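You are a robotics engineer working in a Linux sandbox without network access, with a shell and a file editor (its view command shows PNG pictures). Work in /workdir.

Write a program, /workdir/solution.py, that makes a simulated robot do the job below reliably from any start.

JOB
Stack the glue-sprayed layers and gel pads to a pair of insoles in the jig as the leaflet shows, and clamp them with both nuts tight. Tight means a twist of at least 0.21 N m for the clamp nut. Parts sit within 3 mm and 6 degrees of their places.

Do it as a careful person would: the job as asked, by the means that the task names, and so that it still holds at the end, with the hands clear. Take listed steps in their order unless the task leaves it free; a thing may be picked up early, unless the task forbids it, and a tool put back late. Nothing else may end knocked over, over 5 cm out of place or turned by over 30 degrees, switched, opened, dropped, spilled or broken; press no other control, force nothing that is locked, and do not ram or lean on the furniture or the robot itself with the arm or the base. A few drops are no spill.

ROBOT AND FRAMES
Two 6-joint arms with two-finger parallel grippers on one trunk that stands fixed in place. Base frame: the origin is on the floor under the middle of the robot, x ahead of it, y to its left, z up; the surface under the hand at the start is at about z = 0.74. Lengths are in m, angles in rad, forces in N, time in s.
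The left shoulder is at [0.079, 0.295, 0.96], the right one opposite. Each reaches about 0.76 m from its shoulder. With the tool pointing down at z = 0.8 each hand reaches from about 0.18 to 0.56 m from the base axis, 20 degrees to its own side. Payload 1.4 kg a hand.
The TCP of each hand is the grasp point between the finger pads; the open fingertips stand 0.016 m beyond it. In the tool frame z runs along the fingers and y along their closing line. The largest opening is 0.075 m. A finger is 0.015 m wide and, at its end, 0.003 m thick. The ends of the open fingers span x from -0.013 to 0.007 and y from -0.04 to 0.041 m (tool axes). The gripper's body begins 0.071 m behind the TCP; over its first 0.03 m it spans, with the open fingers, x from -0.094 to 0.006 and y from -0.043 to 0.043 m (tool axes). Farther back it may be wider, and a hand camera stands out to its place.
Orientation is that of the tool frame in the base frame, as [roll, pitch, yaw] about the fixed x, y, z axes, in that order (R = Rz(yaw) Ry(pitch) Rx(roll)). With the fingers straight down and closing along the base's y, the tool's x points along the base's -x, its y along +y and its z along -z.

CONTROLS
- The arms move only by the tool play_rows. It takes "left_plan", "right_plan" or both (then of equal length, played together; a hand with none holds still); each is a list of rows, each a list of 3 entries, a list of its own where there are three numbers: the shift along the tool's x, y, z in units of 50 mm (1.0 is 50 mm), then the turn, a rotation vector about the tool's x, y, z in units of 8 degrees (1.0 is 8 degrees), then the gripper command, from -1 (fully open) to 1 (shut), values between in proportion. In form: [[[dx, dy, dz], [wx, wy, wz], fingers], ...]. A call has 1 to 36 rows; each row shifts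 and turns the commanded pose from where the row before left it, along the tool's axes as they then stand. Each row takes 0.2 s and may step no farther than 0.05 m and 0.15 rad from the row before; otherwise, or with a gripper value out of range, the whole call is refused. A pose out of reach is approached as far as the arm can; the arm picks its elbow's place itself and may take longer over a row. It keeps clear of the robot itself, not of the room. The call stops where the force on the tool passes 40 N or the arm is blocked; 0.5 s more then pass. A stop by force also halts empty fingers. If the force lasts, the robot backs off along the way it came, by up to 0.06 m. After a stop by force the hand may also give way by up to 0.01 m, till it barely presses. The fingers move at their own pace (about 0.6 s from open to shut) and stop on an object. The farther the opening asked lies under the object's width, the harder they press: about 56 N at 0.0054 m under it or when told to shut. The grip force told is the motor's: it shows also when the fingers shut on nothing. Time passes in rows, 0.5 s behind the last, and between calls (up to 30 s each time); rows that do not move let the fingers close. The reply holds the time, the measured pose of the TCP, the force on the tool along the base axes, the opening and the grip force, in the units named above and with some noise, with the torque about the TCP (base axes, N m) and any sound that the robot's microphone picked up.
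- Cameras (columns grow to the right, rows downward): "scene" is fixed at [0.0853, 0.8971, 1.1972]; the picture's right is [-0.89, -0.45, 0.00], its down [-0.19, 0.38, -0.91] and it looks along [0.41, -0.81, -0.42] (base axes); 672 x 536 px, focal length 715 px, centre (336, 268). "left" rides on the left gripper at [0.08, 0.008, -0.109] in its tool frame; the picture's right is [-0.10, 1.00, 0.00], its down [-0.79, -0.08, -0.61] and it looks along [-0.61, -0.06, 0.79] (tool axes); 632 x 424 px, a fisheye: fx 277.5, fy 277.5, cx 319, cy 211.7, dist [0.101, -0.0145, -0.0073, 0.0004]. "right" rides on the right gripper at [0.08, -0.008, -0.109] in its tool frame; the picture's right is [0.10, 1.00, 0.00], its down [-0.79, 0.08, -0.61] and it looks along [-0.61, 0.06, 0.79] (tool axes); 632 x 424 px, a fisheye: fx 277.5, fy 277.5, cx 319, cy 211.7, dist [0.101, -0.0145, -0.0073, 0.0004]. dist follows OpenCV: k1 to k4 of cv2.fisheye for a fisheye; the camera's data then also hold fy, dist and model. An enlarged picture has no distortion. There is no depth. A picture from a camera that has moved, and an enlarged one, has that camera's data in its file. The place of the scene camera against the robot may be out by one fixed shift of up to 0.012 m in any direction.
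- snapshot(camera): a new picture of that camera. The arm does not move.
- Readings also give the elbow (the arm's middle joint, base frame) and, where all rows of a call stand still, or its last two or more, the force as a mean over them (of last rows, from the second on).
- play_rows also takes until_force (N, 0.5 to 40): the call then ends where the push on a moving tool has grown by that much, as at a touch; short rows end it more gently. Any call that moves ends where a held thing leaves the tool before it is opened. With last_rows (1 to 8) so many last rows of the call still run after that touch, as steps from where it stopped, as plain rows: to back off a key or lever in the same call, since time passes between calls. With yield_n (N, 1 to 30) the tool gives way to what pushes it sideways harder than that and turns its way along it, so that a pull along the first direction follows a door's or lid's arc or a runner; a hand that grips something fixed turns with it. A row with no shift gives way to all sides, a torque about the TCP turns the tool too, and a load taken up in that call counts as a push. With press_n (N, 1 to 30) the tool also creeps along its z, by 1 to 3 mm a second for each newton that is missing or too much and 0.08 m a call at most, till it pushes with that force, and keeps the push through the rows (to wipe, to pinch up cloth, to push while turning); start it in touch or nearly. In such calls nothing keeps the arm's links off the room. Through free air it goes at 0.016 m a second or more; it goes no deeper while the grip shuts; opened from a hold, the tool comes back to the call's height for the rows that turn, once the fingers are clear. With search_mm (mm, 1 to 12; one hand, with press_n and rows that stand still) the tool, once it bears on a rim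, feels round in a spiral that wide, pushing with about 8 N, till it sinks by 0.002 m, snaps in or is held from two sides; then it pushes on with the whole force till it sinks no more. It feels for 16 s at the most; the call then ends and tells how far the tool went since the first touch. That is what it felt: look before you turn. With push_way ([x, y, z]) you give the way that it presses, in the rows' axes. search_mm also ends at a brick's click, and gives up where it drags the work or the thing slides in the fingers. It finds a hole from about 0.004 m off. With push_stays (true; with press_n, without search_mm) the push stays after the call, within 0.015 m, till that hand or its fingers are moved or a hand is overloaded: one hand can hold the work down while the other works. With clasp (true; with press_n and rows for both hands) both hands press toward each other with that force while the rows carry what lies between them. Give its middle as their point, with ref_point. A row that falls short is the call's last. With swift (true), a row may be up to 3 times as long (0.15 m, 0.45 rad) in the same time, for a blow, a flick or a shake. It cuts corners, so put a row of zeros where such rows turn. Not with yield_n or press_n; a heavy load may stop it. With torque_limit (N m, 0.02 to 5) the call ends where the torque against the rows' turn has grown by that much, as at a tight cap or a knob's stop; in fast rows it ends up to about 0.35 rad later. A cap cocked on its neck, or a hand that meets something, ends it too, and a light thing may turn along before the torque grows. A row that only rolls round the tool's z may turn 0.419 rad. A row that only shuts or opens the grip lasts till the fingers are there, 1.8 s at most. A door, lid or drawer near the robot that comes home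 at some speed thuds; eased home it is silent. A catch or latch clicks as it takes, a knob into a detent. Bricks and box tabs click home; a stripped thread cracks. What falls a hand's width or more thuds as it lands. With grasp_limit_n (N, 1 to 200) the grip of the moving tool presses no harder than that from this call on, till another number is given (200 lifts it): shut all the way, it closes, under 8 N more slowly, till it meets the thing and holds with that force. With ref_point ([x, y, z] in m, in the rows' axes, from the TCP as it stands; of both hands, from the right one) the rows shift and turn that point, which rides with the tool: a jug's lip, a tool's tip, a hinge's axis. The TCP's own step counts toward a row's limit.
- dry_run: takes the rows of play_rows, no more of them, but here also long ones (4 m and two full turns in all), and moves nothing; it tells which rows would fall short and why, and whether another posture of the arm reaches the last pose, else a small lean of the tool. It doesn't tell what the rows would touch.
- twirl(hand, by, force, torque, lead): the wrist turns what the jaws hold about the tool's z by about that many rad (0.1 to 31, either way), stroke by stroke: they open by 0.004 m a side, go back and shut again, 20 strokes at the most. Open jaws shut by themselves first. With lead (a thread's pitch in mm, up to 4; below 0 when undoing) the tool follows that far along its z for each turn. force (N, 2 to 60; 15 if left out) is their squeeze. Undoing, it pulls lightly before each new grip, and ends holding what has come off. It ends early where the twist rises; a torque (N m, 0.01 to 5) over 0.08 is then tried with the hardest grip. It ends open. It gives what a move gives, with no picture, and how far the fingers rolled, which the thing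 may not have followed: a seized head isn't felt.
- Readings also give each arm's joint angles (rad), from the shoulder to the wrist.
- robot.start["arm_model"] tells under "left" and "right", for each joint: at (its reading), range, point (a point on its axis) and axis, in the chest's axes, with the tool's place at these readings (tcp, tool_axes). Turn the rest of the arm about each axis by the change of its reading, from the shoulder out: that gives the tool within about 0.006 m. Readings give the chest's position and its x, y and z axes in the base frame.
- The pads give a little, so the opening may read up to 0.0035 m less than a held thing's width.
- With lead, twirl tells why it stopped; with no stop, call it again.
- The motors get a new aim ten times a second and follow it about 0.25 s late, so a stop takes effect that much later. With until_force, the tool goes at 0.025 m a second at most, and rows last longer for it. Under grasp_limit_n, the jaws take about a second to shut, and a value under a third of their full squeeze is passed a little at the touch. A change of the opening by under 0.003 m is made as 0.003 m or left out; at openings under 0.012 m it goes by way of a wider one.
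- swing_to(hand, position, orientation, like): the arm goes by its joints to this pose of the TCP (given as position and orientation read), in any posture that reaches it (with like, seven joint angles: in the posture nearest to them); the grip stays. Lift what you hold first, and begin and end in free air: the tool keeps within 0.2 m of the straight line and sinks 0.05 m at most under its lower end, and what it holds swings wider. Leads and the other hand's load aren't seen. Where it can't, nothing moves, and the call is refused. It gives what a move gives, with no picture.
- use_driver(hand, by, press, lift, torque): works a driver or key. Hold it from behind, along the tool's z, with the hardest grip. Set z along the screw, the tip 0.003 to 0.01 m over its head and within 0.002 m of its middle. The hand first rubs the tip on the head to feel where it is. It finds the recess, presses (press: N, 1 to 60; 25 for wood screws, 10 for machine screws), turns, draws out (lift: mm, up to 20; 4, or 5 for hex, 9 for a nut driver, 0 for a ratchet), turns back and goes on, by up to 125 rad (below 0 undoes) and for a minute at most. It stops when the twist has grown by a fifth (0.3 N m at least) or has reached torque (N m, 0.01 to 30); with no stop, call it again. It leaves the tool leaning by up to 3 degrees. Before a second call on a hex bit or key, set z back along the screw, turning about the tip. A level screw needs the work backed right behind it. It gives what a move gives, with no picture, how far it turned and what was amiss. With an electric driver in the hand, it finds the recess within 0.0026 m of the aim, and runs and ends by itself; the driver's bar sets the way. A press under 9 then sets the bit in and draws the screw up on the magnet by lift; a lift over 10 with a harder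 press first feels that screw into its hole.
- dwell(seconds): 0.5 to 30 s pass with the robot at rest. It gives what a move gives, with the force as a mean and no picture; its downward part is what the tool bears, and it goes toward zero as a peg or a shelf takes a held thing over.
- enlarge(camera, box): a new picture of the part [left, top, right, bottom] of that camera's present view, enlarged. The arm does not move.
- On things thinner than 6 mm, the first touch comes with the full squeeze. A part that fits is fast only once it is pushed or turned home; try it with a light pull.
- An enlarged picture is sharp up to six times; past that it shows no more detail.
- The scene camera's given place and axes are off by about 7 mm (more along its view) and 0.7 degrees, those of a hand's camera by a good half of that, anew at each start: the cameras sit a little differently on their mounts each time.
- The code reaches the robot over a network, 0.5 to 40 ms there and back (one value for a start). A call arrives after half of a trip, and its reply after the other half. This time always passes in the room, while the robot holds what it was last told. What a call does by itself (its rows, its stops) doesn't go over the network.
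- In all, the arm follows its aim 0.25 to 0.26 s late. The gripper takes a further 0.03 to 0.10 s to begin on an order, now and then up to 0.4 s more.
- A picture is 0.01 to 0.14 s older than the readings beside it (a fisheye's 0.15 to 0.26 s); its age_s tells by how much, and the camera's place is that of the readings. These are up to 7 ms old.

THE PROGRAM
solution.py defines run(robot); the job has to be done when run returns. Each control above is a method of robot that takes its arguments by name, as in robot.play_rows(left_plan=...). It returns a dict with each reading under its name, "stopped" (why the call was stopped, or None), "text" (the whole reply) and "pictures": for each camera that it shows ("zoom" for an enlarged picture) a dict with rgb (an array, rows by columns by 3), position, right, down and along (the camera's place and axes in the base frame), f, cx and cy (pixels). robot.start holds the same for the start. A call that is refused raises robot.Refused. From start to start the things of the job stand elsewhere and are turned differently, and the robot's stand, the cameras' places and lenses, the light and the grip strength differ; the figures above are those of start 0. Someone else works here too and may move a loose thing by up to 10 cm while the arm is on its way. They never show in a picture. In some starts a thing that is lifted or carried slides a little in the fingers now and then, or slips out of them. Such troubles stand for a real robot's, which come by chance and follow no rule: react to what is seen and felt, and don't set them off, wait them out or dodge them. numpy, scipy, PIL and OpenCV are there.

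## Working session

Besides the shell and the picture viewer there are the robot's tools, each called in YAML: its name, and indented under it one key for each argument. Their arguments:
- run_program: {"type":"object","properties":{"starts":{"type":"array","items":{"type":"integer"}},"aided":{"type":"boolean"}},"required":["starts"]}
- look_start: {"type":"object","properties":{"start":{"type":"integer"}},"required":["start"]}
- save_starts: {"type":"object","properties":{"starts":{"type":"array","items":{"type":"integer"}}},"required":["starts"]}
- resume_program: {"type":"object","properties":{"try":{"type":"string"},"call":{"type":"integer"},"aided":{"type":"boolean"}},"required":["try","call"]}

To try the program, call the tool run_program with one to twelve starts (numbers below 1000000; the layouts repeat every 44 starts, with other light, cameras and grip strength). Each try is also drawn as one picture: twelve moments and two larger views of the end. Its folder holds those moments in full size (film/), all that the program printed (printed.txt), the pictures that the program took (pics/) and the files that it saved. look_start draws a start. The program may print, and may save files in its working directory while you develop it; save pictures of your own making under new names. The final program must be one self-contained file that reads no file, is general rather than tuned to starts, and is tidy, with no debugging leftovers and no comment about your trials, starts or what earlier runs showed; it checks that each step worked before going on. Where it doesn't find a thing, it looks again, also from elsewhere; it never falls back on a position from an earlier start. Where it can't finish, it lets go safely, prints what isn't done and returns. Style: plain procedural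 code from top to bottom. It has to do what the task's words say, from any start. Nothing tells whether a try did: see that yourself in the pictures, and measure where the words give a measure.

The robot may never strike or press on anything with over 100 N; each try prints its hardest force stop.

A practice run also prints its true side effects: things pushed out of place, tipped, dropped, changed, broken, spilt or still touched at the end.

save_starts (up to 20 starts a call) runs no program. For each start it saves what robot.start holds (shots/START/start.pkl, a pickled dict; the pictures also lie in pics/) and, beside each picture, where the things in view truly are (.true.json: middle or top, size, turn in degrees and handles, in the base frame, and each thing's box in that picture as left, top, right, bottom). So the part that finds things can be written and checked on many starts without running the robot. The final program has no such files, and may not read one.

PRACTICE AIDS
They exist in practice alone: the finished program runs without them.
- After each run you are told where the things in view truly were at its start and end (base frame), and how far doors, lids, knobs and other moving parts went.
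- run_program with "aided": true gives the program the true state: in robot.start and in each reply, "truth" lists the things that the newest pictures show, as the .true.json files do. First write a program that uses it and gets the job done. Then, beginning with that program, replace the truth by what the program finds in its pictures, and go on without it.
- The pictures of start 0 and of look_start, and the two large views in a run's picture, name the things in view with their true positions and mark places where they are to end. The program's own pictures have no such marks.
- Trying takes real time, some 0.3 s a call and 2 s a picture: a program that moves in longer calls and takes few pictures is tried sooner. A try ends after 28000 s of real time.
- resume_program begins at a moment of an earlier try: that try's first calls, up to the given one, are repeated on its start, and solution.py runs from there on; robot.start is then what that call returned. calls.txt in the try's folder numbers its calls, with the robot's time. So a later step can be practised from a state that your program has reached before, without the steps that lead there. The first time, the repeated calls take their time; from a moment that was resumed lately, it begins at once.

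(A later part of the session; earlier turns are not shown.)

```bash
cd /workdir && grep -n "MISHAP" runs/048_start12/log.txt | head; grep -v TRUE runs/048_start12/log.txt | tail -60 | cut -c1-220
```

```text
330:[349] MISHAP stopped in row 9 (left hand): the held thing left the tool; the commanded pose is now the measured one
401:[411] MISHAP the right block isn't where it was
462:[465] MISHAP stopped in row 8 (left hand): the held thing left the tool; the commanded pose is now the measured one
468:[476] MISHAP the left hand can't reach the left nut
469:[477] MISHAP the left hand can't reach the left nut
470:[478] MISHAP the left hand can't reach the left nut
471:[479] MISHAP the left hand can't reach the left nut
472:[480] MISHAP the left hand can't reach the left nut
473:[481] MISHAP the left hand can't reach the left nut
474:[482] MISHAP the left hand can't reach the left nut
[426] look right [-1.5 -0.5 -0.8 -1.5 3.2 0.2] Ltray:121/0.99 Lboard:117/1.00 Lfoam:116/0.49 Lcover:107/0.98 Lblock:196/0.90 Rtray:88/0.99 Rboard:43/0.86 Rcover:45/0.62 jig:344/0.79 Lnut:68/0.75 Rblock:82/0.99 ODD Rfoam:
[426] LOAD right block 82/0.99 [-0.4 -0.2 0.4 -0.1 -0.0 0.3] 48.30
[426] hover 0 [-1.3 -0.9 4.8 -0.2 0.1 -0.1] -0.64 -0.97
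[427] hover 1 [-1.8 0.1 -0.5 0.0 0.2 0.2] -0.23 0.20
[429] look right [-1.3 -0.5 -1.0 -1.6 1.0 1.2] Ltray:114/1.00 Lboard:105/1.00 Lfoam:102/0.55 Lcover:95/0.97 Lblock:179/0.94 Rtray:79/0.97 Rboard:32/0.88 jig:267/0.79 Lnut:26/0.85 Rblock:81/0.88 ODD Rfoam:36/0.36
[429] LOAD right block 81/0.88 [-0.4 -0.2 0.3 -0.0 0.0 0.3] 48.30
[429] DOWN right block [-1.8 -0.0 -0.3 -0.2 0.1 0.0] [24.6 24.7]
[429] centre [-1.8 -0.0]
[430] centre [-1.7 -0.0]
[431] centre [-0.6 -0.2]
[434] look right [-1.4 -0.3 -1.3 -4.8 1.2 -2.3] Ltray:123/0.98 Lboard:114/1.00 Lfoam:113/0.47 Lcover:104/0.93 Lblock:196/0.91 Rtray:99/0.94 Rboard:74/0.80 Rfoam:80/0.64 jig:312/0.83 Lnut:148/0.91 Rblock:211/0.94 ODD Rcov
[434] PLACED right block [-0.3 -0.2 -0.0 0.0 0.0 -0.1] 211/0.94
[434] === checkpoint right block clock 879.90 real 1505 cpu 78
[434] grasp bar 22.00 0.00
[436] look right [1.8 -0.7 0.5 -1.3 -1.7 -2.9] Rtray:102/0.95 Rnut:91/1.00 bar:191/0.91 ODD 
[436] BEFORE bar 191/0.91
[437] settled 0 [0.5 -0.2 -1.4]
[438] GRIP bar 21.40
[442] look right [-0.5 1.3 0.1 -0.0 0.4 3.5] Ltray:111/0.96 Lboard:111/0.95 Lfoam:108/0.63 Lcover:119/0.94 Lblock:187/0.96 Rboard:57/0.95 Rcover:58/0.95 Rblock:146/0.99 jig:211/0.69 bar:131/0.96 ODD Rfoam:60/0.35
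[442] LOAD bar 131/0.96 [-0.6 -0.0 -0.9 0.0 0.2 0.0] 21.40
[443] look left [-0.4 -0.1 1.6 -0.9 0.0 -2.8] Ltray:160/1.00 Lfoam:69/0.77 Lcover:69/0.87 Lblock:135/0.94 Rboard:45/0.96 Rfoam:44/0.68 Rcover:43/0.74 Rblock:45/0.84 jig:232/0.75 Lnut:133/0.99 ODD Lboard:68/0.16
[443] WATCH bar:238/0.95 [0.0 0.1 -0.1 -1.1 -0.2 0.8]
[445] look right [0.5 1.0 0.0 -0.1 0.1 5.6] Ltray:97/0.95 Lboard:114/0.96 Lfoam:112/0.72 Lcover:122/0.97 Lblock:184/0.99 Rboard:64/0.95 Rfoam:67/0.82 Rcover:67/0.94 Rblock:155/0.99 jig:205/0.67 bar:131/0.96 ODD 
[445] LOAD bar 131/0.96 [-0.7 -0.0 -0.9 0.0 0.2 0.0] 21.40
[446] look left [-0.4 -0.1 2.0 -2.0 1.9 -1.1] Ltray:160/0.99 Lfoam:72/0.76 Lcover:68/0.85 Lblock:137/0.94 Rboard:48/1.00 Rfoam:48/0.60 Rcover:44/0.80 Rblock:46/0.91 jig:238/0.77 Lnut:133/1.00 ODD Lboard:69/0.13
[446] WATCH bar:244/0.92 [-0.4 0.2 -0.0 -1.4 -0.3 0.9]
[447] settled 1 [1.1 0.3 0.3]
[448] slip [-4.3 0.8 -0.2 -14.0 -14.0 89.1]
[449] slip [1.1 0.4 -1.5 -14.1 -14.4 89.4]
[450] slip [2.8 0.4 -6.0 -0.4 -0.3 90.3]
[451] slip [1.6 0.2 -13.7 -0.3 -0.4 90.0]
[452] wiggle [0.9 -1.7 5.6 -0.5 0.1 0.1]
[453] wiggle [1.9 -2.3 2.7 -0.0 -0.8 -0.1]
[454] wiggle [2.3 -2.4 2.2 -0.2 -0.8 0.0]
[455] wiggle [2.1 -2.2 2.0 -0.2 -0.8 0.2]
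[458] look right [-1.0 2.1 -1.1 -1.1 4.8 10.5] Ltray:110/0.93 Lboard:125/0.94 Lfoam:124/0.72 Lcover:126/0.92 Lblock:204/0.97 Rboard:42/0.98 Rcover:47/0.85 Rblock:151/0.95 jig:259/0.64 bar:174/0.88 ODD Rfoam:48/0.33
[458] PLACED bar [0.2 -0.9 2.4 0.2 0.6 0.1] [1.5 3.4] 174/0.88
[458] === checkpoint bar clock 940.70 real 1785 cpu 80
[461] look left [-0.9 0.5 1.1 1.4 1.1 2.0] Ltray:88/0.99 Lboard:68/0.93 Lfoam:74/0.61 Lcover:66/0.79 Lblock:90/0.96 Rboard:55/0.98 Rfoam:67/0.61 Rcover:65/0.98 Rblock:99/1.00 jig:394/0.68 Lnut:133/0.98 ODD bar:97/0.29
[461] BEFORE left nut 133/0.98
[463] settled 1 [0.5 0.3 0.2]
[464] GRIP left nut 28.20
[465] SAID (stopped in row 8 (left hand): the held thing left the tool; the commanded pose is now the measured one)
[465] MISHAP stopped in row 8 (left hand): the held thing left the tool; the commanded pose is now the measured one
[470] look left [-0.5 0.1 1.1 0.1 1.2 1.9] Ltray:125/0.97 Lboard:92/0.84 Lfoam:109/0.46 Lcover:105/0.73 Lblock:165/0.92 Rboard:89/0.97 Rcover:86/0.84 Rblock:136/0.88 jig:390/0.78 bar:247/0.59 ODD Rfoam:86/0.38
[470] seed left nut 0.50 0.60 [420 121] False
[472] look left [-0.5 2.7 2.9 1.6 7.7 1.3] Ltray:73/0.97 Lboard:44/1.00 Lcover:33/0.97 Lblock:54/0.93 Rboard:20/0.50 Rfoam:21/0.71 Rcover:23/0.87 Rblock:11/0.55 jig:194/0.74 bar:82/0.99 ODD Lfoam:39/0.31
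[475] look left [-1.1 -0.6 0.3 -0.6 1.5 -1.1] Ltray:140/0.94 Lboard:97/0.95 Lfoam:104/0.55 Lcover:98/0.93 Lblock:201/0.92 Rboard:128/0.98 Rfoam:127/0.57 Rcover:130/0.85 Rblock:217/0.92 jig:429/0.71 ODD bar:327/0.32
[476] EXAMINE left nut (0.54 0.48) [-0.9 -0.1 0.1] 0.84 328 0.93 [411 121 14.8] lean 47.24 36.16
[476] MISHAP the left hand can't reach the left nut
[477] MISHAP the left hand can't reach the left nut
[478] MISHAP the left hand can't reach the left nut
[479] MISHAP the left hand can't reach the left nut
[480] MISHAP the left hand can't reach the left nut
[481] MISHAP the left hand can't reach the left nut
[482] MISHAP the left hand can't reach the left nut
[483] MISHAP the left hand can't reach the left nut
[484] MISHAP the left hand can't reach the left nut
[484] UNFINISHED the left nut isn't in place
[488] === checkpoint end clock 1003.50 real 1861 cpu 88
```

```bash
cd /workdir && grep -v TRUE runs/048_start13/log.txt | tail -50 | cut -c1-320
```

```text
[526] BEFORE right nut 127/0.87
[527] SAID (right hand out of reach, approached as far as the arm can: row 6 (row 6: the arm would meet the robot's body; short by 0.003 m and 0.0 rad))
[527] MISHAP the arm fell short of a pose
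[528] nut grasp -2.28 10.00 47.33
[532] look right [-2.3 0.2 3.0 2.7 3.1 4.7] Lboard:19/0.68 Lfoam:12/0.50 Lcover:4/1.00 Lblock:5/0.60 Rtray:112/0.93 Rboard:74/0.96 Rfoam:66/0.88 Rblock:48/0.50 jig:189/0.43 bar:3/1.00 Lnut:34/1.00 Rnut:127/0.82 ODD Rcover:56/0.25
[532] BEFORE right nut 127/0.82
[534] SAID (right hand out of reach, approached as far as the arm can: row 1 (row 1: the arm would meet the robot's body; short by 0.009 m and 0.035 rad))
[534] MISHAP the arm fell short of a pose
[535] nut grasp -1.53 10.00 47.33
[539] look right [-1.9 0.7 2.3 3.3 -0.1 3.1] Lboard:14/0.79 Lfoam:5/0.40 Rtray:111/0.94 Rboard:78/0.91 Rfoam:69/0.83 Rblock:49/0.49 jig:181/0.44 Lnut:18/0.72 Rnut:127/0.71 ODD Lblock:1/0.00 Rcover:56/0.27
[539] BEFORE right nut 127/0.71
[540] SAID (right hand out of reach, approached as far as the arm can: row 5 (row 5: the arm would meet the robot's body; short by 0.003 m and 0.0 rad))
[540] MISHAP the arm fell short of a pose
[541] nut grasp -0.45 10.00 47.33
[545] look right [-0.5 1.9 1.7 -0.3 3.7 -2.2] Lboard:5/0.60 Rtray:110/0.91 Rboard:81/0.93 Rfoam:72/0.85 Rblock:54/0.57 jig:165/0.54 Rnut:127/0.71 ODD Rcover:63/0.32
[545] BEFORE right nut 127/0.71
[546] SAID (right hand out of reach, approached as far as the arm can: row 5 (row 5: the arm would meet the robot's body; short by 0.004 m and 0.0 rad))
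[546] MISHAP the arm fell short of a pose
[547] nut grasp 0.41 10.00 47.33
[551] look right [-1.1 2.3 1.5 -0.9 1.6 1.3] Rtray:110/0.93 Rboard:87/0.94 Rfoam:78/0.79 Rblock:60/0.57 jig:152/0.47 Rnut:127/0.66 ODD Rcover:69/0.30
[551] BEFORE right nut 133/0.72
[553] SAID (right hand out of reach, approached as far as the arm can: row 1 (row 1: the arm would meet the robot's body; short by 0.005 m and 0.017 rad))
[553] MISHAP the arm fell short of a pose
[554] nut grasp 1.03 10.00 47.33
[558] look right [-0.8 1.4 1.9 -1.2 4.9 -1.3] Rtray:109/0.94 Rboard:80/0.96 Rfoam:73/0.79 Rblock:56/0.54 jig:140/0.41 Rnut:127/0.71 ODD Rcover:65/0.35
[558] BEFORE right nut 127/0.71
[559] SAID (right hand out of reach, approached as far as the arm can: row 5 (row 5: the arm would meet the robot's body; short by 0.005 m and 0.0 rad))
[559] MISHAP the arm fell short of a pose
[560] nut grasp 1.42 10.00 47.33
[564] look right [-0.9 1.6 1.6 -0.7 2.9 -0.6] Rtray:107/0.93 Rboard:83/0.95 Rfoam:77/0.81 Rblock:55/0.55 jig:139/0.43 Rnut:127/0.69 ODD Rcover:66/0.30
[564] BEFORE right nut 133/0.71
[566] SAID (right hand out of reach, approached as far as the arm can: row 1 (row 1: the arm would meet the robot's body; short by 0.005 m and 0.017 rad))
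[566] MISHAP the arm fell short of a pose
[567] nut grasp 1.87 10.00 47.33
[571] look right [-1.2 1.4 2.1 -0.6 5.2 1.0] Rtray:108/0.93 Rboard:79/0.94 Rfoam:73/0.81 Rblock:54/0.59 jig:135/0.48 Rnut:127/0.72 ODD Rcover:63/0.38
[571] BEFORE right nut 127/0.72
[573] SAID (right hand out of reach, approached as far as the arm can: row 1 (row 1: the arm would meet the robot's body; short by 0.008 m and 0.017 rad))
[573] MISHAP the arm fell short of a pose
[574] nut grasp 2.02 10.00 47.33
[578] look right [-1.4 1.7 2.1 -1.4 5.6 0.7] Rtray:108/0.94 Rboard:77/0.94 Rfoam:71/0.75 Rblock:52/0.62 jig:134/0.46 Rnut:127/0.75 ODD Rcover:62/0.37
[578] BEFORE right nut 127/0.75
[579] SAID (right hand out of reach, approached as far as the arm can: row 5 (row 5: the arm would meet the robot's body; short by 0.004 m and 0.0 rad))
[579] MISHAP the arm fell short of a pose
[580] nut grasp 2.16 10.00 47.33
[584] look right [-1.3 1.7 2.2 -1.1 4.9 1.2] Rtray:108/0.91 Rboard:77/0.95 Rfoam:71/0.77 Rblock:50/0.54 jig:134/0.43 Rnut:127/0.75 ODD Rcover:61/0.38
[584] BEFORE right nut 127/0.75
[585] SAID (right hand out of reach, approached as far as the arm can: row 5 (row 5: the arm would meet the robot's body; short by 0.004 m and 0.0 rad))
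[585] MISHAP the arm fell short of a pose
[585] UNFINISHED the right nut isn't in place
[591] === checkpoint end clock 1112.00 real 2448 cpu 69
```

```bash
cd /workdir && cat src/kin.py src/arm.py
```

```text
import time

import cv2
import numpy as np
from scipy.interpolate import CubicSpline
from scipy.spatial.transform import Rotation

MM = 0.001
DEG = np.pi / 180
SIDE = {"left": 1, "right": -1}
HANDS = ("left", "right")
OTHER = {"left": "right", "right": "left"}
RANDOM = np.random.default_rng(0)


# ---------------------------------------------------------------- frames

def turn(vector):
    return cv2.Rodrigues(np.asarray(vector, float))[0]


def turn_vector(matrix):
    return Rotation.from_matrix(matrix).as_rotvec()


def frame(position=(0, 0, 0), rotation=None):
    T = np.eye(4)
    T[:3, 3] = position
    if rotation is not None:
        T[:3, :3] = rotation
    return T


def flat(x, y, z, yaw=0.0):
    return frame((x, y, z), turn((0, 0, yaw)))


def inverse(T):
    return np.linalg.inv(T)


def apply(T, points):
    return np.asarray(points) @ T[:3, :3].T + T[:3, 3]


def yaw_of(T):
    return np.arctan2(T[1, 0], T[0, 0])


def wrap(angle):
    return (angle + np.pi) % (2 * np.pi) - np.pi


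def unit(v):
    return v / np.maximum(np.linalg.norm(v, axis=-1, keepdims=True), 1e-12)


def raised(T, dz):
    return frame((0, 0, dz)) @ T


def pointing(heading, tilt):
    """Tool axes with a level closing line and the fingers tilted from straight down toward the heading."""
    return turn((0, 0, heading)) @ turn((0, -tilt, 0)) @ np.diag([-1.0, 1.0, -1.0])


def difference(A, B):
    """Shift and turn (base axes) that lead from pose B to pose A."""
    return np.r_[A[:3, 3] - B[:3, 3], turn_vector(A[:3, :3] @ B[:3, :3].T)]


def displaced(T, step):
    return frame(T[:3, 3] + step[:3], turn(step[3:]) @ T[:3, :3])


def lever(offset):
    """Carries a small shift and turn over to a point at that offset."""
    return np.block([[np.eye(3), np.cross(offset, np.eye(3))], [np.zeros((3, 3)), np.eye(3)]])


# ---------------------------------------------------------------- kinematics

ARM_BASE = {hand: np.array([0.06, 0.3 * SIDE[hand], 0.96]) for hand in HANDS}
LINKS = np.array([[0.02, 0, 0], [0, 0, 0.264], [0.245, 0, 0.06], [0, 0, -0.074], [0, 0, 0], [-0.044, 0, -0.1663]])
AXES = np.eye(3)[[2, 1, 1, 1, 0, 2]]
JOINT_LOW = np.array([-2.5, -1.535, -1.535, -3.106, -1.535, -2.059])
JOINT_HIGH = np.array([2.5, 2.059, 1.22, -0.035, 1.535, 2.059])
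HAND_CORNERS = np.array([(0, 0.04, 0), (0, -0.04, 0), (0.08, 0, -0.109), (-0.08, 0.04, -0.085), (-0.08, -0.04, -0.085)])
TRUNK_CORNER = np.array([0.165, 0.42, 0.83])


def forward(hand, q):
    """Tool pose and Jacobian at the joint angles q."""
    R, p = np.eye(3), ARM_BASE[hand]
    points, axes = [], []
    for axis, angle, link in zip(AXES, q, LINKS):
        points.append(p)
        axes.append(R @ axis)
        R = R @ turn(axis * angle)
        p = p + R @ link
    axes = np.array(axes)
    return frame(p, R * [-1, 1, -1]), np.vstack([np.cross(axes, p - np.array(points)).T, axes.T])


def meets_trunk(hand, T):
    corners = apply(T, HAND_CORNERS)
    return (np.linalg.norm(np.maximum(np.abs(corners) - TRUNK_CORNER, 0), axis=1).min() < 0.03
            or np.hypot(*(corners - ARM_BASE[hand]).T[:2]).min() < 0.09)


def solve_arm(hand, T, margin=0.03):
    """Joint angles for a tool pose, or None where it is not in reach with that margin (rad)."""
    R = T[:3, :3] * [-1, 1, -1]
    wrist = T[:3, 3] - R @ LINKS[5] - ARM_BASE[hand]
    azimuth = np.arctan2(wrist[1], wrist[0])
    R = turn((0, 0, -azimuth)) @ R
    pitch, roll, spin = np.arctan2(R[0, 2], R[2, 2]), -np.arcsin(R[1, 2]), np.arctan2(R[1, 0], R[1, 1])
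    out = np.hypot(wrist[0], wrist[1]) - LINKS[0, 0] - LINKS[3, 2] * np.sin(pitch)
    up = wrist[2] - LINKS[3, 2] * np.cos(pitch)
    upper, fore = LINKS[1, 2], np.linalg.norm(LINKS[2])
    cosine = (out ** 2 + up ** 2 - upper ** 2 - fore ** 2) / (2 * upper * fore)
    if abs(cosine) > np.cos(0.1 + 5 * margin) or meets_trunk(hand, T):
        return None
    bend = np.arccos(cosine)
    shoulder = np.arctan2(out, up) - np.arctan2(fore * np.sin(bend), upper + fore * cosine)
    elbow = bend - np.arctan2(LINKS[2, 0], LINKS[2, 2])
    q = np.array([azimuth, shoulder, elbow, pitch - shoulder - elbow, roll, spin])
    return q if np.all(q > JOINT_LOW + margin) and np.all(q < JOINT_HIGH - margin) else None


def read_joints(reply, hand):
    """Joint angles from a reply, refined with the tool's pose reading."""
    a, s = reply[hand + "_joint angles"], SIDE[hand]
    q = np.array([-s * a[0], a[1], a[3] - np.pi / 2, a[4] - np.pi / 2, s * (a[5] - np.pi / 2), s * a[6]])
    T, J = forward(hand, q)
    read = frame(reply[hand + "_position"], Rotation.from_euler("xyz", reply[hand + "_orientation"]).as_matrix())
    weight = np.array([5, 5, 5, 1, 1, 1.0])
    A = J * weight[:, None]
    return q + np.linalg.solve(A.T @ A + np.eye(6), A.T @ (difference(read, T) * weight))


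# ---------------------------------------------------------------- where the arms truly are

ARMS = {}
THINGS = {}
TIP = np.array([0, 0, 15.1 * MM])
TRAIL = np.array([7.8, 25.0, 11.0, 11.5, 12.0, 11.0]) * 1e-3
DROOP = np.array([0.4, -2.7, -3.6, 0.5, 0.0, -0.6]) * 1e-3
WIND_UP = np.array([0.1, 0.045, 0.01, 0.08, 0.17, 0.1])
BACKLASH = np.array([2.8, 0, 0, 0, 0, 0]) * 1e-3
STIFFNESS = np.array([80, 80, 80, 10, 10, 10.0])
WEIGHT = {"block": 0.9, "bar": 1.1, "nut": 0.6}
WRIST_SAG = 0.012
WRIST_LAG = np.array([0, 0, 0, 0.45, 0.45, 0.45])
# Errors of an arm: joint offsets, its mounting against the table, the camera's mounting on the hand.
ERROR_SPREAD = np.r_[[0.01, 0.015, 0.015, 0.035, 0.035, 0.025], [0.02, 0.02, 0.005, 0.01, 0.02, 0.05],
                     [0.004] * 3, [0.006] * 3]


class Unfinished(Exception):
    """A step that can't be completed."""


class Mishap(Exception):
    """An attempt that went wrong and can be made again."""


def new_arm(hand, reply, view):
    """The record of an arm, from a reading and a picture taken at rest."""
    q = read_joints(reply, hand)
    return {"joints": q, "command": q, "way": np.zeros(6), "adrift": False, "width": 0.075, "opening": 0.075,
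            "errors": np.zeros(18), "rest": np.eye(4), "sightings": [], "fingers": (np.zeros(6), np.zeros((6, 6))),
            "lens": view, "mount": inverse(forward(hand, q)[0]) @ view["pose"], "holds": None}


def sag(q):
    return -WRIST_SAG * np.array([0, 0, 0, np.sin(q[1:4].sum()), np.sin(q[4]), 0])


def link_angles(hand):
    """The read joint angles, corrected for what gives between the motors and the links."""
    q = ARMS[hand]["joints"]
    lag = ARMS[hand]["command"] - q
    return q + sag(q) - WIND_UP * lag - BACKLASH * np.tanh(lag / 0.003)


def arm_stand(hand):
    return displaced(frame(ARM_BASE[hand]), ARMS[hand]["errors"][6:12]) @ frame(-ARM_BASE[hand])


def camera_mount(hand):
    return displaced(ARMS[hand]["mount"], ARMS[hand]["errors"][12:])


def modelled_tool(hand, angles):
    return arm_stand(hand) @ forward(hand, angles + ARMS[hand]["errors"][:6])[0]


def tool_pose(hand):
    return ARMS[hand]["rest"] @ modelled_tool(hand, link_angles(hand))


def joints_for(hand, pose, margin=0.05):
    """The joint readings at which the tool truly stands at the pose, or None."""
    q = solve_arm(hand, inverse(ARMS[hand]["rest"] @ arm_stand(hand)) @ pose, margin)
    if q is None:
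        return None
    q = q - ARMS[hand]["errors"][:6] - sag(q)
    return q if np.all(q > JOINT_LOW + margin) and np.all(q < JOINT_HIGH - margin) else None


def reached_by(hand, pose):
    q = joints_for(hand, pose, 0.025)
    if q is None:
        raise Mishap(f"the {hand} hand doesn't reach {np.round(pose[:3, 3], 3)}")
    return q


def calibrate(hand):
    """Fits the arm's errors to the camera poses that its pictures have shown."""
    arm = ARMS[hand]
    seen_mount, sureness = arm["fingers"]
    noise = np.array([0.4 * MM] * 3 + [0.0012] * 3)
    for scale in (1000, 30, 5, 3):
        H, g = np.diag(ERROR_SPREAD ** -2), -arm["errors"] / ERROR_SPREAD ** 2
        H[12:, 12:] += sureness
        g[12:] += sureness @ (seen_mount - arm["errors"][12:])
        for angles, seen in arm["sightings"]:
            tool, J = forward(hand, angles + arm["errors"][:6])
            tool = arm_stand(hand) @ tool
            camera = tool @ camera_mount(hand)
            A = np.hstack([lever(camera[:3, 3] - tool[:3, 3]) @ J, lever(camera[:3, 3] - ARM_BASE[hand]),
                           np.kron(np.eye(2), tool[:3, :3])]) / noise[:, None]
            miss = difference(seen, camera) / noise
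            weight = 1 / (1 + np.mean(miss ** 2) / scale ** 2)
            H += weight * A.T @ A
            g += weight * A.T @ miss
        arm["errors"] = arm["errors"] + np.linalg.solve(H, g)
    arm["rest"] = np.eye(4)


# ---------------------------------------------------------------- moving

def kind_of(name):
    return name.split()[-1]


def carried_by(name):
    """The thing and all that rests on it."""
    return [name] + [n for other in THINGS if THINGS[other]["on"] == name for n in carried_by(other)]


def shift_thing(name, motion):
    for each in carried_by(name):
        THINGS[each]["pose"] = motion @ THINGS[each]["pose"]


def note_joints(hand, q):
    arm = ARMS[hand]
    arm["joints"] = q
    if arm["holds"]:
        THINGS[arm["holds"]]["pose"] = tool_pose(hand) @ arm["grip"]


def note_reply(reply):
    for hand in HANDS:
        ARMS[hand]["width"] = reply[hand + "_gripper_width"]
        note_joints(hand, read_joints(reply, hand))
    return reply


def way_length(hand, a, b, parts=1):
    """How far (m) the tool goes between two sets of joint angles; a turn counts as the way of a point 0.33 m out."""
    poses = [forward(hand, q)[0] for q in np.linspace(a, b, parts + 1)]
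    steps = np.array([difference(B, A) for A, B in zip(poses, poses[1:])]).reshape(-1, 2, 3)
    return parts * np.max(np.linalg.norm(steps, axis=2) * [1, 0.333])


def rows_between(hand, a, b, swift=False):
    """Joint commands from a to b in as few rows as are allowed."""
    return list(np.linspace(a, b, 2 + int(way_length(hand, a, b) / (0.144 if swift else 0.048)))[1:])


def eased(hand, a, b, pace):
    """Joint angles from a to b, at most pace (m) apart, slowing down so that the arm doesn't swing past b."""
    length = way_length(hand, a, b, 5)
    for count in range(1, 400):
        k = np.minimum(np.arange(count), 9)
        steps = np.minimum(pace, np.minimum(0.006 * 2.5 ** k, 0.0015 * 2.0 ** k[::-1]))
        if steps.sum() >= length:
            break
    return [a + share * (b - a) for share in np.cumsum(steps)[:-1] / steps.sum()] + [b]


def trail(q):
    """How far friction keeps each joint behind its command; it grows with the weight that the joint bears."""
    reach = 0.264 * np.sin(q[1]) + 0.2 * np.cos(q[1] + q[2] - 0.24) - 0.055 * np.sin(q[1:4].sum())
    return TRAIL + [0, 0.063 * (reach - 0.376), 0, 0.01 * (abs(np.sin(q[1:4].sum())) - 0.26), 0, 0]


def give(hand, q, force):
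    """How far the joints give where the fingertips push with the force (N, base axes)."""
    T, J = forward(hand, q)
    return (lever(T[:3, :3] @ TIP) @ J)[:3].T @ force / STIFFNESS


def at_rest(hand, q):
    """The command that leaves the joints at q, in the middle of their friction."""
    weight = WEIGHT.get(kind_of(ARMS[hand]["holds"] or "nothing"), 0)
    return q + DROOP + give(hand, q, [0, 0, weight])


def lead(hand, path, loads=None, swift=False):
    """Joint commands under which the joints follow the path in spite of their friction and the slow wrist."""
    path = np.array([path[0], *path, path[-1], path[-1]])
    way, commands = np.zeros(6), [ARMS[hand]["command"]]
    for before, q, after, load in zip(path, path[1:], path[2:], loads or 0 * path):
        step = np.where(np.any(q != before), q - before, after - q)
        way = np.where(step == 0, way, np.sign(step))
        aim = at_rest(hand, q) + load + way * trail(q) + WRIST_LAG * (after - before) / 2
        commands += rows_between(hand, commands[-1], aim, swift)
    ARMS[hand]["way"] = way
    return commands[1:]


def plan(hand, stops):
    """Joint commands through the stops, (pose, m per row) each."""
    path = [link_angles(hand)]
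    if any(np.linalg.norm((pose - tool_pose(hand))[:3, 3]) > 0.1 for pose, _ in stops):
        ARMS[hand]["rest"] = np.eye(4)
    for pose, pace in stops:
        goal = reached_by(hand, pose)
        goal = np.where(np.abs(goal - path[-1]) < 0.001, path[-1], goal)
        path += path[-1:] * (len(path) > 1) + eased(hand, path[-1], goal, pace)
    return lead(hand, path)


def play(robot, commands, **options):
    """Plays joint commands for one hand or both."""
    count = max(len(each) for each in commands.values())
    plans = {}
    for hand, each in commands.items():
        poses = [forward(hand, q)[0] for q in [ARMS[hand]["command"], *each] + each[-1:] * (count - len(each))]
        steps = [inverse(A) @ B for A, B in zip(poses, poses[1:])]
        fingers = float(np.clip(1 - ARMS[hand]["opening"] / 0.0375, -1, 1))
        plans[hand] = [[(T[:3, 3] / 0.05).round(9).tolist(), (turn_vector(T[:3, :3]) / (8 * DEG)).round(9).tolist(),
                        fingers] for T in steps]
        ARMS[hand]["command"] = each[-1]
    for first in range(0, count, 36):
        reply = robot.play_rows(**{hand + "_plan": rows[first:first + 36] for hand, rows in plans.items()}, **options)
        note_reply(reply)
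        if reply["stopped"] or "out of reach" in reply["text"]:
            for hand, arm in ARMS.items():
                arm.update(adrift=True, command=arm["joints" if hand in commands else "command"])
            raise Mishap(reply["stopped"] or "the arm fell short of a pose")
    return reply


def move_hands(robot, ways, **options):
    return play(robot, {hand: plan(hand, stops) for hand, stops in ways.items()}, **options)


def move(robot, hand, *stops, **options):
    return move_hands(robot, {hand: stops}, **options)


def nudge(robot, hand, goal, rows=1):
    """A short move that goes on from the present command, and so keeps what that is off by."""
    arm, q = ARMS[hand], link_angles(hand)
    step = reached_by(hand, goal) - q
    way = np.where(np.abs(step) < 0.0012, arm["way"], np.sign(step))
    start = arm["command"] + 0.9 * (way - arm["way"]) * trail(q)
    commands = rows_between(hand, arm["command"], start + step / rows)
    arm["way"] = way
    return play(robot, {hand: commands + [start + step * min(k / rows, 1) for k in range(2, rows + 3)]})


def bearing(hand, steps):
    """Joint commands through the steps, (pose, force in base axes) each, with the fingertips pushing that hard."""
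    path = [link_angles(hand)] + [reached_by(hand, pose) for pose, _ in steps]
    loads = [give(hand, q, force) for q, (_, force) in zip(path[1:], steps)]
    return lead(hand, path, loads[:1] + loads + loads[-1:])


def bear(robot, hand, steps):
    return play(robot, {hand: bearing(hand, steps)})


def set_fingers(robot, hand, opening, **options):
    """Moves the fingers while the arm rests on its friction."""
    ARMS[hand].update(opening=opening, way=np.zeros(6))
    commands = rows_between(hand, ARMS[hand]["command"], at_rest(hand, link_angles(hand)))
    return play(robot, {hand: commands + commands[-1:] * 3}, **options)


def swing(robot, hand, q):
    """Sets the arm's command anew, by its joints."""
    T = forward(hand, q)[0]
    reply = robot.swing_to(hand=hand, position=T[:3, 3].tolist(),
                           orientation=Rotation.from_matrix(T[:3, :3]).as_euler("xyz").tolist())
    ARMS[hand].update(command=q, adrift=False)
    note_reply(reply)
```

```bash
cd /workdir && cat src/move.py src/handle.py src/find.py
```

```text
# ---------------------------------------------------------------- getting about

def radial(hand, place):
    """The heading from the arm's base to the place."""
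    return np.arctan2(*(place - ARM_BASE[hand])[1::-1])


def heading_of(tool):
    return np.arctan2(-tool[0, 1], tool[1, 1])


def aloft(hand, pose):
    """The pose, raised to the height at which the hand and its load clear all on the table."""
    return in_reach(hand, raised(pose, max(0, TABLE + 0.086 - apply(pose, TIP)[2])))


def rise(robot, hand):
    """Lifts the hand clear of the work and, after a stopped call, sets its command anew."""
    if ARMS[hand]["adrift"]:
        try:
            swing(robot, hand, at_rest(hand, link_angles(hand)))
        except robot.Refused:
            move(robot, hand, (aloft(hand, tool_pose(hand)), EASY))
            move(robot, hand, (aloft(hand, frame((0.02, 0.05 * SIDE[hand], 0)) @ tool_pose(hand)), EASY))
            swing(robot, hand, at_rest(hand, link_angles(hand)))
    if apply(tool_pose(hand), TIP)[2] < TABLE + 0.08:
        move(robot, hand, (aloft(hand, tool_pose(hand)), EASY))


def travel(robot, hand, goal):
    """Goes up, across and down to the goal."""
    rise(robot, hand)
    move(robot, hand, (aloft(hand, goal), FAST), (goal, EASY))


def stand_by(robot, hand):
    """Takes the hand back over its tray, out of the other's way."""
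    goal = survey_pose(hand, -0.15, 0, 0.13, 0, 10)
    if np.linalg.norm((goal - tool_pose(hand))[:3, 3]) > 0.03:
        travel(robot, hand, goal)


def miss(hand, goal):
    """How far (mm) the fingertips are from their goal: ahead, along the closing line and upward."""
    return (apply(tool_pose(hand), TIP) - apply(goal, TIP)) @ turn((0, 0, heading_of(goal))) / MM


def settle(robot, hand, goal, tolerance):
    """Nudges the fingertips until they are within about the tolerance (mm) of the goal."""
    for k in range(7):
        if np.all(np.abs(miss(hand, goal)) < np.multiply(tolerance, 1 + 0.1 * k)):
            break
        nudge(robot, hand, goal)
    LOG('settled', k, miss(hand, goal))


# ---------------------------------------------------------------- picking up and letting go

TIP_HALF = 5.5 * MM
WAIST = (-34, -3.5, 9.5)
# The opening read in the grip (mm), the room added for going down round the thing (mm) and the squeeze (N).
GRIPS = {"board": (48.3, 12, 10), "foam": (48.3, 12, 10), "cover": (48.3, 12, 10), "block": (47.5, 18, 40),
         "heel": (27.2, 13, 15), "arch": (15.2, 13, 15), "ball": (31.2, 13, 15), "toe": (19.2, 13, 15),
         "bar": (21, 15, 25), "nut": (28, 15, 30)}


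def tips_at(place, tilt):
    """The tool pose with the fingertips' middle over the place, their lowest corner level with it."""
    lean = frame((0, 0, TIP_HALF * abs(np.sin(tilt))), pointing(0, tilt))
    return place @ lean @ frame(-TIP)


def pitched(pose, x, angle):
    """The pose with its far end raised by turning it about its own point x."""
    return pose @ frame((x, 0, 0), turn((0, -angle, 0))) @ frame((-x, 0, 0))


def offset(name, pose):
    """Shift (mm) and turn (degrees) of a thing from a pose, in the axes of that pose."""
    return difference(inverse(pose) @ THINGS[name]["pose"], np.eye(4)) / loose(MM, DEG)


def reaches(hand, poses):
    """Whether the hand gets to these poses from above."""
    return all(joints_for(hand, raised(pose, dz), 0.07) is not None for pose in poses for dz in (0, 0.05))


def choose_grasp(hand, name, places, goals):
    """The least tilted tool pose, at one of the places in the thing's frame, that can bring it to the goals.

    Also returns the twist that the closing fingers have to give the thing where the wrist doesn't turn far enough.
    """
    for angle in np.array([0, 6, -6, 12, -12, 18, -18]) * DEG:
        for tilt in np.arange(0, 48, 2) * DEG:
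            for place in places:
                twist, grasp = place @ flat(0, 0, 0, angle) @ inverse(place), tips_at(place, tilt)
                if reaches(hand, [pose @ grasp for pose in [THINGS[name]["pose"] @ twist, *goals]]):
                    LOG('grasp', name, tilt / DEG, angle / DEG)
                    return grasp, twist
    raise Mishap(f"the {hand} hand can't reach the {name} and its place")


def feels(hand, name):
    return abs(ARMS[hand]["width"] / MM - GRIPS[kind_of(name)][0]) < (2.5 if is_small(name) else 5)


def confirm(robot, hand, name):
    """Measures where a lying thing is, and loses it if it has been moved away."""
    spread = lying(2 * MM, 1e-6 if kind_of(name) in ("heel", "ball", "toe") else 0.03)
    view = look(robot, hand, {name: spread})
    refit(view, name, THINGS[name]["pose"], 6 * spread * (spread > 1e-5), spread)
    LOG('BEFORE', name, view["seen"][name])
    if not shows(view, name):
        lose(name)
        raise Mishap(f"the {name} isn't where it was")


def pick(robot, hand, name, grasp, twist=np.eye(4)):
    """Takes a thing, with the tool at the grasp (a pose in the thing's frame)."""
    arm, thing = ARMS[hand], THINGS[name]
    width, room, squeeze = GRIPS[kind_of(name)]
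    arm["opening"] = (width + room) * MM
    travel(robot, hand, raised(thing["pose"] @ twist @ grasp, thing["shape"]["slabs"][0]["z"][1] + 0.012))
    confirm(robot, hand, name)
    move(robot, hand, (thing["pose"] @ twist @ grasp, SLOW))
    settle(robot, hand, thing["pose"] @ twist @ grasp, (1.5, 1.6, 0.8) if is_small(name) else (4, 2.5, 1.5))
    set_fingers(robot, hand, 0, grasp_limit_n=squeeze)
    LOG('GRIP', name, arm["width"] * 1000)
    if not feels(hand, name):
        set_fingers(robot, hand, (width + room) * MM)
        lose(name)
        raise Mishap(f"the fingers missed the {name}")
    grip = inverse(tool_pose(hand)) @ thing["pose"] @ twist
    arm.update(holds=name, grasp=grasp, grip=frame((0, -apply(grip @ grasp, TIP)[1], 0)) @ grip)
    thing.update({"on": hand, "taken from": thing["pose"] @ twist})


def holding_at(hand, pose):
    """The tool pose that puts the held thing at the pose."""
    return pose @ inverse(ARMS[hand]["grip"])


def square_up(hand):
    """Keeps of a held thing's turn in the grip only what the two flat fingers leave free."""
    arm = ARMS[hand]
    top = np.array([0, 0, THINGS[arm["holds"]]["shape"]["slabs"][0]["z"][1]])
    kept = turn_vector((arm["grasp"] @ arm["grip"])[:3, :3]) * [kind_of(arm["holds"]) in PAD_SIZE, 1, 0]
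    arm["grip"] = frame(apply(arm["grip"], top), arm["grasp"][:3, :3].T @ turn(kept)) @ frame(-top)
    note_joints(hand, arm["joints"])


def check_load(robot, hand, beside=None):
    """Measures how the held thing sits in the fingers, also where it has slid in them."""
    arm, name = ARMS[hand], ARMS[hand]["holds"]
    pad = kind_of(name) in PAD_SIZE
    grip, spread = arm["grip"], loose(1 * MM, 0.06) if pad else loose(2 * MM, 0.03)
    view = look(robot, hand, {name: spread, **(beside or {})}, zoom=middle_of(name) if pad else None)
    if not shows(view, name, 0.9 if pad else 0.7):
        pivot = tool_pose(hand) @ frame(0.8 * TIP)
        guesses, THINGS[name]["pose"] = [THINGS[name]["pose"]], tool_pose(hand) @ grip
        for extent in ([0.003, 0.001, 0.002, 0.05, 0.08, 0.03], [0.012, 0.002, 0.006, 0.1, 0.3, 0.1]):
            guesses.append(search([view], THINGS, [name], pivot, extent, 3000)[0] @ THINGS[name]["pose"])
        view["seen"][name] = (view["seen"][name][0], best_fit(view, name, guesses, spread, (7, 4, 3)))
        trust_view(view)
    if is_small(name) or name == "bar":
        square_up(hand)
    LOG('LOAD', name, view["seen"][name], difference(arm["grip"] @ arm["grasp"] @ frame(TIP), frame(TIP)) / loose(MM, DEG), arm["width"] * 1000)
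    if not (feels(hand, name) and shows(view, name, 0.45)):
        raise Mishap(f"the {name} doesn't sit right in the fingers")
    return view


def let_go(robot, hand, support=None, room=8):
    name = ARMS[hand]["holds"]
    THINGS[name]["on"], ARMS[hand]["holds"] = support, None
    set_fingers(robot, hand, min(ARMS[hand]["width"] + room * MM, 0.075))


def put_down(robot, hand, pose):
    """Sets the held thing down on the table or a tray."""
    name = ARMS[hand]["holds"]
    travel(robot, hand, holding_at(hand, raised(pose, 0.02)))
    check_load(robot, hand)
    move(robot, hand, (holding_at(hand, raised(pose, -1 * MM)), SLOW))
    LOG('PUT', name, offset(name, pose))
    let_go(robot, hand, room=14)
    THINGS[name]["pose"] = frame(np.r_[THINGS[name]["pose"][:2, 3], pose[2, 3]], pose[:3, :3])


def put_back(robot, hand):
    """Lets go of the held thing where it was taken."""
    name = ARMS[hand]["holds"]
    travel(robot, hand, raised(THINGS[name]["taken from"] @ ARMS[hand]["grasp"], 2 * MM))
    let_go(robot, hand, room=14)
    lose(name)


# ---------------------------------------------------------------- finding loose things

# What sets each kind off from its surroundings: weights of the logarithms of red, green and blue.
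TINT = {"board": (1.2, -1, 0), "foam": (-0.6, 1, 0), "cover": (-1, -0.3, 0.9), "block": (1, 0, -0.7),
        "heel": (-1, 0, 1), "arch": (1, -1.4, 0.4), "ball": (1, 0, -1), "toe": (-0.7, 1, -0.3),
        "bar": (1, -1.6, 0.6), "nut": (-0.6, 1.6, -1)}
CELL = 2 * MM


def is_small(name):
    return kind_of(name) in (*PAD_SIZE, "nut")


def middle_of(name):
    return apply(THINGS[name]["pose"], (0, 0, np.mean(THINGS[name]["shape"]["slabs"][0]["z"])))


def lean_of(name):
    return np.arccos(np.clip(THINGS[name]["pose"][2, 2], -1, 1))


def shows(view, name, share=0.55):
    return view["seen"][name][0] > 12 and view["seen"][name][1] > share


def lose(name):
    """Takes a thing out of the model until it is found again, near where it last was."""
    if "sought at" not in THINGS[name]:
        THINGS[name].update({"sought at": middle_of(name), "pose": frame((-1, 0, 0)), "on": None})


def refit(view, name, pivot, extent, spread):
    """Seeks a thing that the view doesn't show well within the extent round its pose."""
    if not shows(view, name, 0.7):
        shift_thing(name, search([view], THINGS, [name], pivot, extent, 3000)[0])
        view["seen"].update(fit([view], THINGS, [name], {name: spread}, STEADY / 100)[0])
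        trust_view(view)


def best_fit(view, name, guesses, spread, reaches):
    """Fits a thing from each of the guesses and keeps the best; returns the share of its edges that is matched."""
    thing, results = THINGS[name], []
    for thing["pose"] in guesses:
        count, share = fit([view], THINGS, [name], {name: spread}, STEADY / 1000, reaches)[0][name]
        results.append(((share - 0.7) * count, share, thing["pose"]))
    _, share, thing["pose"] = max(results, key=lambda result: result[0])
    return share


def colour_seeds(view, name, middle, half, count):
    """(Contrast, place, yaw) of the spots within half (m, x and y) of the middle that have the thing's colour and outline."""
    outline = THINGS[name]["shape"]["slabs"][0]
    border = int(np.linalg.norm(outline["points"], axis=1).max() / CELL) + 6
    nx, ny = (np.array(half) / CELL).astype(int) + border
    grid = np.dstack([*np.mgrid[-nx:nx + 1, -ny:ny + 1] * CELL + np.reshape(middle[:2], (2, 1, 1)),
                      np.full((2 * nx + 1, 2 * ny + 1), TABLE + 0.016)])
    pixels = project(view, grid)
    twins = [THINGS[other] for other in THINGS if kind_of(other) == kind_of(name)]
    eye = view["pose"][:3, 3]
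    taken = hidden(eye + 1.2 * (grid.reshape(-1, 3) - eye), eye, twins).reshape(grid.shape[:2])
    usable = (sample(view["free"], pixels) > 250) & (cv2.dilate(taken.astype(np.uint8), np.ones((3, 3))) == 0)
    if not usable.any():
        return []
    tint = np.log(sample(view["smooth"], pixels) + 12) @ np.float32(TINT[kind_of(name)])
    tint[~usable] = np.median(tint[usable])
    wider = cv2.getStructuringElement(cv2.MORPH_ELLIPSE, (int(np.ptp(outline["points"][:, 1]) / CELL) + 10,) * 2)
    tint = cv2.morphologyEx(cv2.GaussianBlur(tint, (0, 0), 1), cv2.MORPH_TOPHAT, wider) * usable
    patch = np.dstack(np.mgrid[-border:border + 1, -border:border + 1]) * CELL
    yaws, scores = np.arange(0, 2 * np.pi, 4 / border), []
    for yaw in yaws:
        inside = (depth_inside(outline, patch @ turn((0, 0, yaw))[:2, :2]) > 0).astype(np.float32)
        ring = cv2.dilate(inside, np.ones((9, 9))) - cv2.dilate(inside, np.ones((3, 3)))
        scores.append(cv2.filter2D(tint, -1, inside / inside.sum() - ring / ring.sum())[border:-border, border:-border])
    best, seeds = np.max(scores, 0), []
    for _ in range(count):
        i, j = np.unravel_index(best.argmax(), best.shape)
        yaw = yaws[np.argmax([score[i, j] for score in scores])]
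        seeds.append((float(best[i, j]), grid[i + border, j + border], yaw))
        cv2.ellipse(best, (int(j), int(i)), (min(border, 18), border), -yaw / DEG, 0, 360, -1, -1)
    return seeds


def best_match(views, name, guesses, spread, tries):
    """Sets the thing to the pose, near one of the guesses, that fits the views best; returns how well it fits."""
    thing, results = THINGS[name], []
    middle = frame((0, 0, thing["shape"]["slabs"][0]["z"][1] * 0.7))
    others = {other: THINGS[other] for other in THINGS if kind_of(other) == "nut" or other == name}
    for share, keep in ((1, 4), (0.4, 2), (0.15, 1)):
        results = []
        for thing["pose"] in guesses:
            motion, score = search(views, others, [name], thing["pose"] @ middle, np.multiply(spread, share), tries)
            results.append((score, motion @ thing["pose"]))
        results.sort(key=lambda result: -result[0])
        guesses = [pose for _, pose in results[:keep]]
    thing["pose"] = guesses[0]
    return results[0][0]


def guesses_at(name, middle, yaw):
    """Poses in which a thing with its middle about there may lie; a nut may also be tipped to any side."""
    if kind_of(name) != "nut":
        return [flat(*middle + [0, 0, dz * MM], yaw) for dz in (-14, -4, 6)]
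    turns = [(0, 0), (0, 180)] + [(way, tip) for tip in (45, 90, 130) for way in range(0, 360, 45)]
    return [frame(middle, turn((0, 0, way * DEG)) @ turn((0, tip * DEG, 0))) @ frame((0, 0, -HEAD_MIDDLE))
            for way, tip in turns]


def crossing(views, points):
    """The point nearest to the sight lines from the views through the points."""
    eyes = [view["pose"][:3, 3] for view in views]
    across = [np.eye(3) - np.outer(unit(point - eye), unit(point - eye)) for point, eye in zip(points, eyes)]
    return np.linalg.solve(sum(across), sum(A @ eye for A, eye in zip(across, eyes)))


def ground_under(name):
    """The heights at which the thing may rest where it is: on the table, or on other things."""
    heights = [TABLE]
    for other, thing in THINGS.items():
        part = thing["shape"]["slabs"][0]
        if other != name and depth_inside(part, apply(inverse(thing["pose"]), middle_of(name))[:2]) > 0:
            tops = {"tray": (TRAY_TOP, RAIL_TOP), "jig": (PLATE_TOP,)}.get(kind_of(other), (part["z"][1] / MM,))
            heights += [thing["pose"][2, 3] + top * MM for top in tops]
    return np.array(heights)


def is_mistaken(view, name):
    """Whether the thing, as now placed, would just cover another loose thing in the view."""
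    def sight_lines(each):
        half, top = 0 if is_small(each) else 0.09, THINGS[each]["shape"]["slabs"][0]["z"][1]
        return unit(apply(THINGS[each]["pose"], [(-half, 0, top), (half, 0, top)]) - view["pose"][:3, 3])

    return any(np.abs(sight_lines(other) - sight_lines(name)).max() < 0.025
               for other in THINGS if other not in [name, *carried_by("jig")])


def examine(robot, hand, name, place):
    """Looks at the place from two sides, and finds how the thing would lie there; returns how well that fits."""
    small, thing, views, seeds = is_small(name), THINGS[name], [], []
    for side in (-35, 35):
        heading = radial(hand, place) + side * DEG
        travel(robot, hand, in_reach(hand, tool_at(place + [0, 0, 0.085 if small else 0.14], heading, 0)))
        view = look(robot, hand)
        seeds += colour_seeds(view, name, place, (0.03, 0.03), 1)
        if len(seeds) == len(views):
            return 0
        views.append(take_view(robot, hand, seeds[-1][1], 110, wait=0) if small else view)
    middle = crossing(views, [seed[1] for seed in seeds])
    middle[2] = np.clip(middle[2], TABLE + 0.008, TABLE + 0.07)
    spread = [0.007, 0.007, 0.007, 0.4, 0.4, 0.27] if small else [0.02, 0.01, 0.008, 0.2, 0.12, 0.1]
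    best_match(views, name, guesses_at(name, middle, max(seeds, key=lambda seed: seed[0])[2]), spread, 600)
    for view in views:
        fit([view], THINGS, [name], {}, STEADY, (8, 5, 3))
    score = best_match(views, name, [thing["pose"]], np.multiply(spread, 0.4), 600)
    count, share = fit(views, THINGS, [name], {name: loose(2 * MM, 0.1)}, STEADY / 100, (8, 5, 3, 3))[0][name]
    LOG('EXAMINE', name, [s[0] for s in seeds], (middle - middle_of(name)) * 1000, score, count, share, (thing["pose"][:3, 3] - [0, 0, TABLE]) * 1000, 'lean', lean_of(name) / DEG, yaw_of(thing["pose"]) / DEG)
    SHOW(views[-1])
    if lean_of(name) < 30 * DEG:
        leaning, top = thing["pose"], np.array([0, 0, thing["shape"]["slabs"][0]["z"][1]])
        level = best_match(views, name, [flat(*apply(leaning, top) - top, yaw_of(leaning))], np.multiply(spread, (1, 1, 1, 0, 0, 1)), 1500)
        drop = thing["pose"][2, 3] - ground_under(name)
        LOG('level', level, drop * 1000)
        if level < score - 0.08 and leaning[2, 2] < np.cos((7 if small else 2) * DEG):
            thing["pose"] = leaning
        elif np.abs(drop).min() < 4 * MM or drop[0] < 0:
            thing["pose"] = raised(thing["pose"], -drop[np.abs(drop).argmin()])
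        score = max(score, level)
    return score if count > 40 and not is_mistaken(views[0], name) else 0


def likely_places(view, name, station, expected):
    """The two spots in the view that look most like the thing, in colour and outline."""
    places, nowhere = [], THINGS[name]["pose"]
    for contrast, place, yaw in colour_seeds(view, name, station, (0.16, 0.16), 10 if is_small(name) else 5):
        if contrast > 0.05:
            outline = best_match([view], name, [flat(*place - [0, 0, 0.01], yaw)], [0.012, 0.008, 0.008, 0, 0, 0.1], 400)
            LOG('seed', name, contrast, outline, place[:2] * 1000, is_mistaken(view, name))
            if not is_mistaken(view, name):
                places.append((np.log(contrast) + 3 * outline - 4 * np.linalg.norm((place - expected)[:2]), place))
    THINGS[name]["pose"] = nowhere
    return [place for _, place in sorted(places, key=lambda each: -each[0])[:2]]


def locate(robot, hand, name):
    """Seeks a lost thing from several stations, round where it was last and on the way that it was carried."""
    thing = THINGS[name]
    if "sought at" not in thing:
        return
    last, nowhere = thing["sought at"], thing["pose"]
    first = thing.get("taken from", frame(last))[:3, 3]
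    spots = [last, first, (first + last) / 2] if np.linalg.norm((first - last)[:2]) > 0.08 else [last]
    ARMS[hand]["opening"] = 0.02
    stations = ((0, 0, 0), (0, 0.09, -40), (0, -0.09, 40), (-0.1, 0, 0), (0.08, 0, 60), (0.08, 0, -60))
    for number, (x, y, heading) in enumerate(stations):
        for spot in spots:
            station = np.array([spot[0] + x, spot[1] + y, TABLE + 0.17])
            travel(robot, hand, in_reach(hand, tool_at(station, radial(hand, station) + heading * DEG, 0)))
            for place in likely_places(look(robot, hand), name, station, spot):
                if examine(robot, hand, name, place) > 0.7 - 0.03 * number:
                    del thing["sought at"]
                    return
                thing["pose"] = nowhere
    raise Unfinished(f"the {name} isn't found")
```

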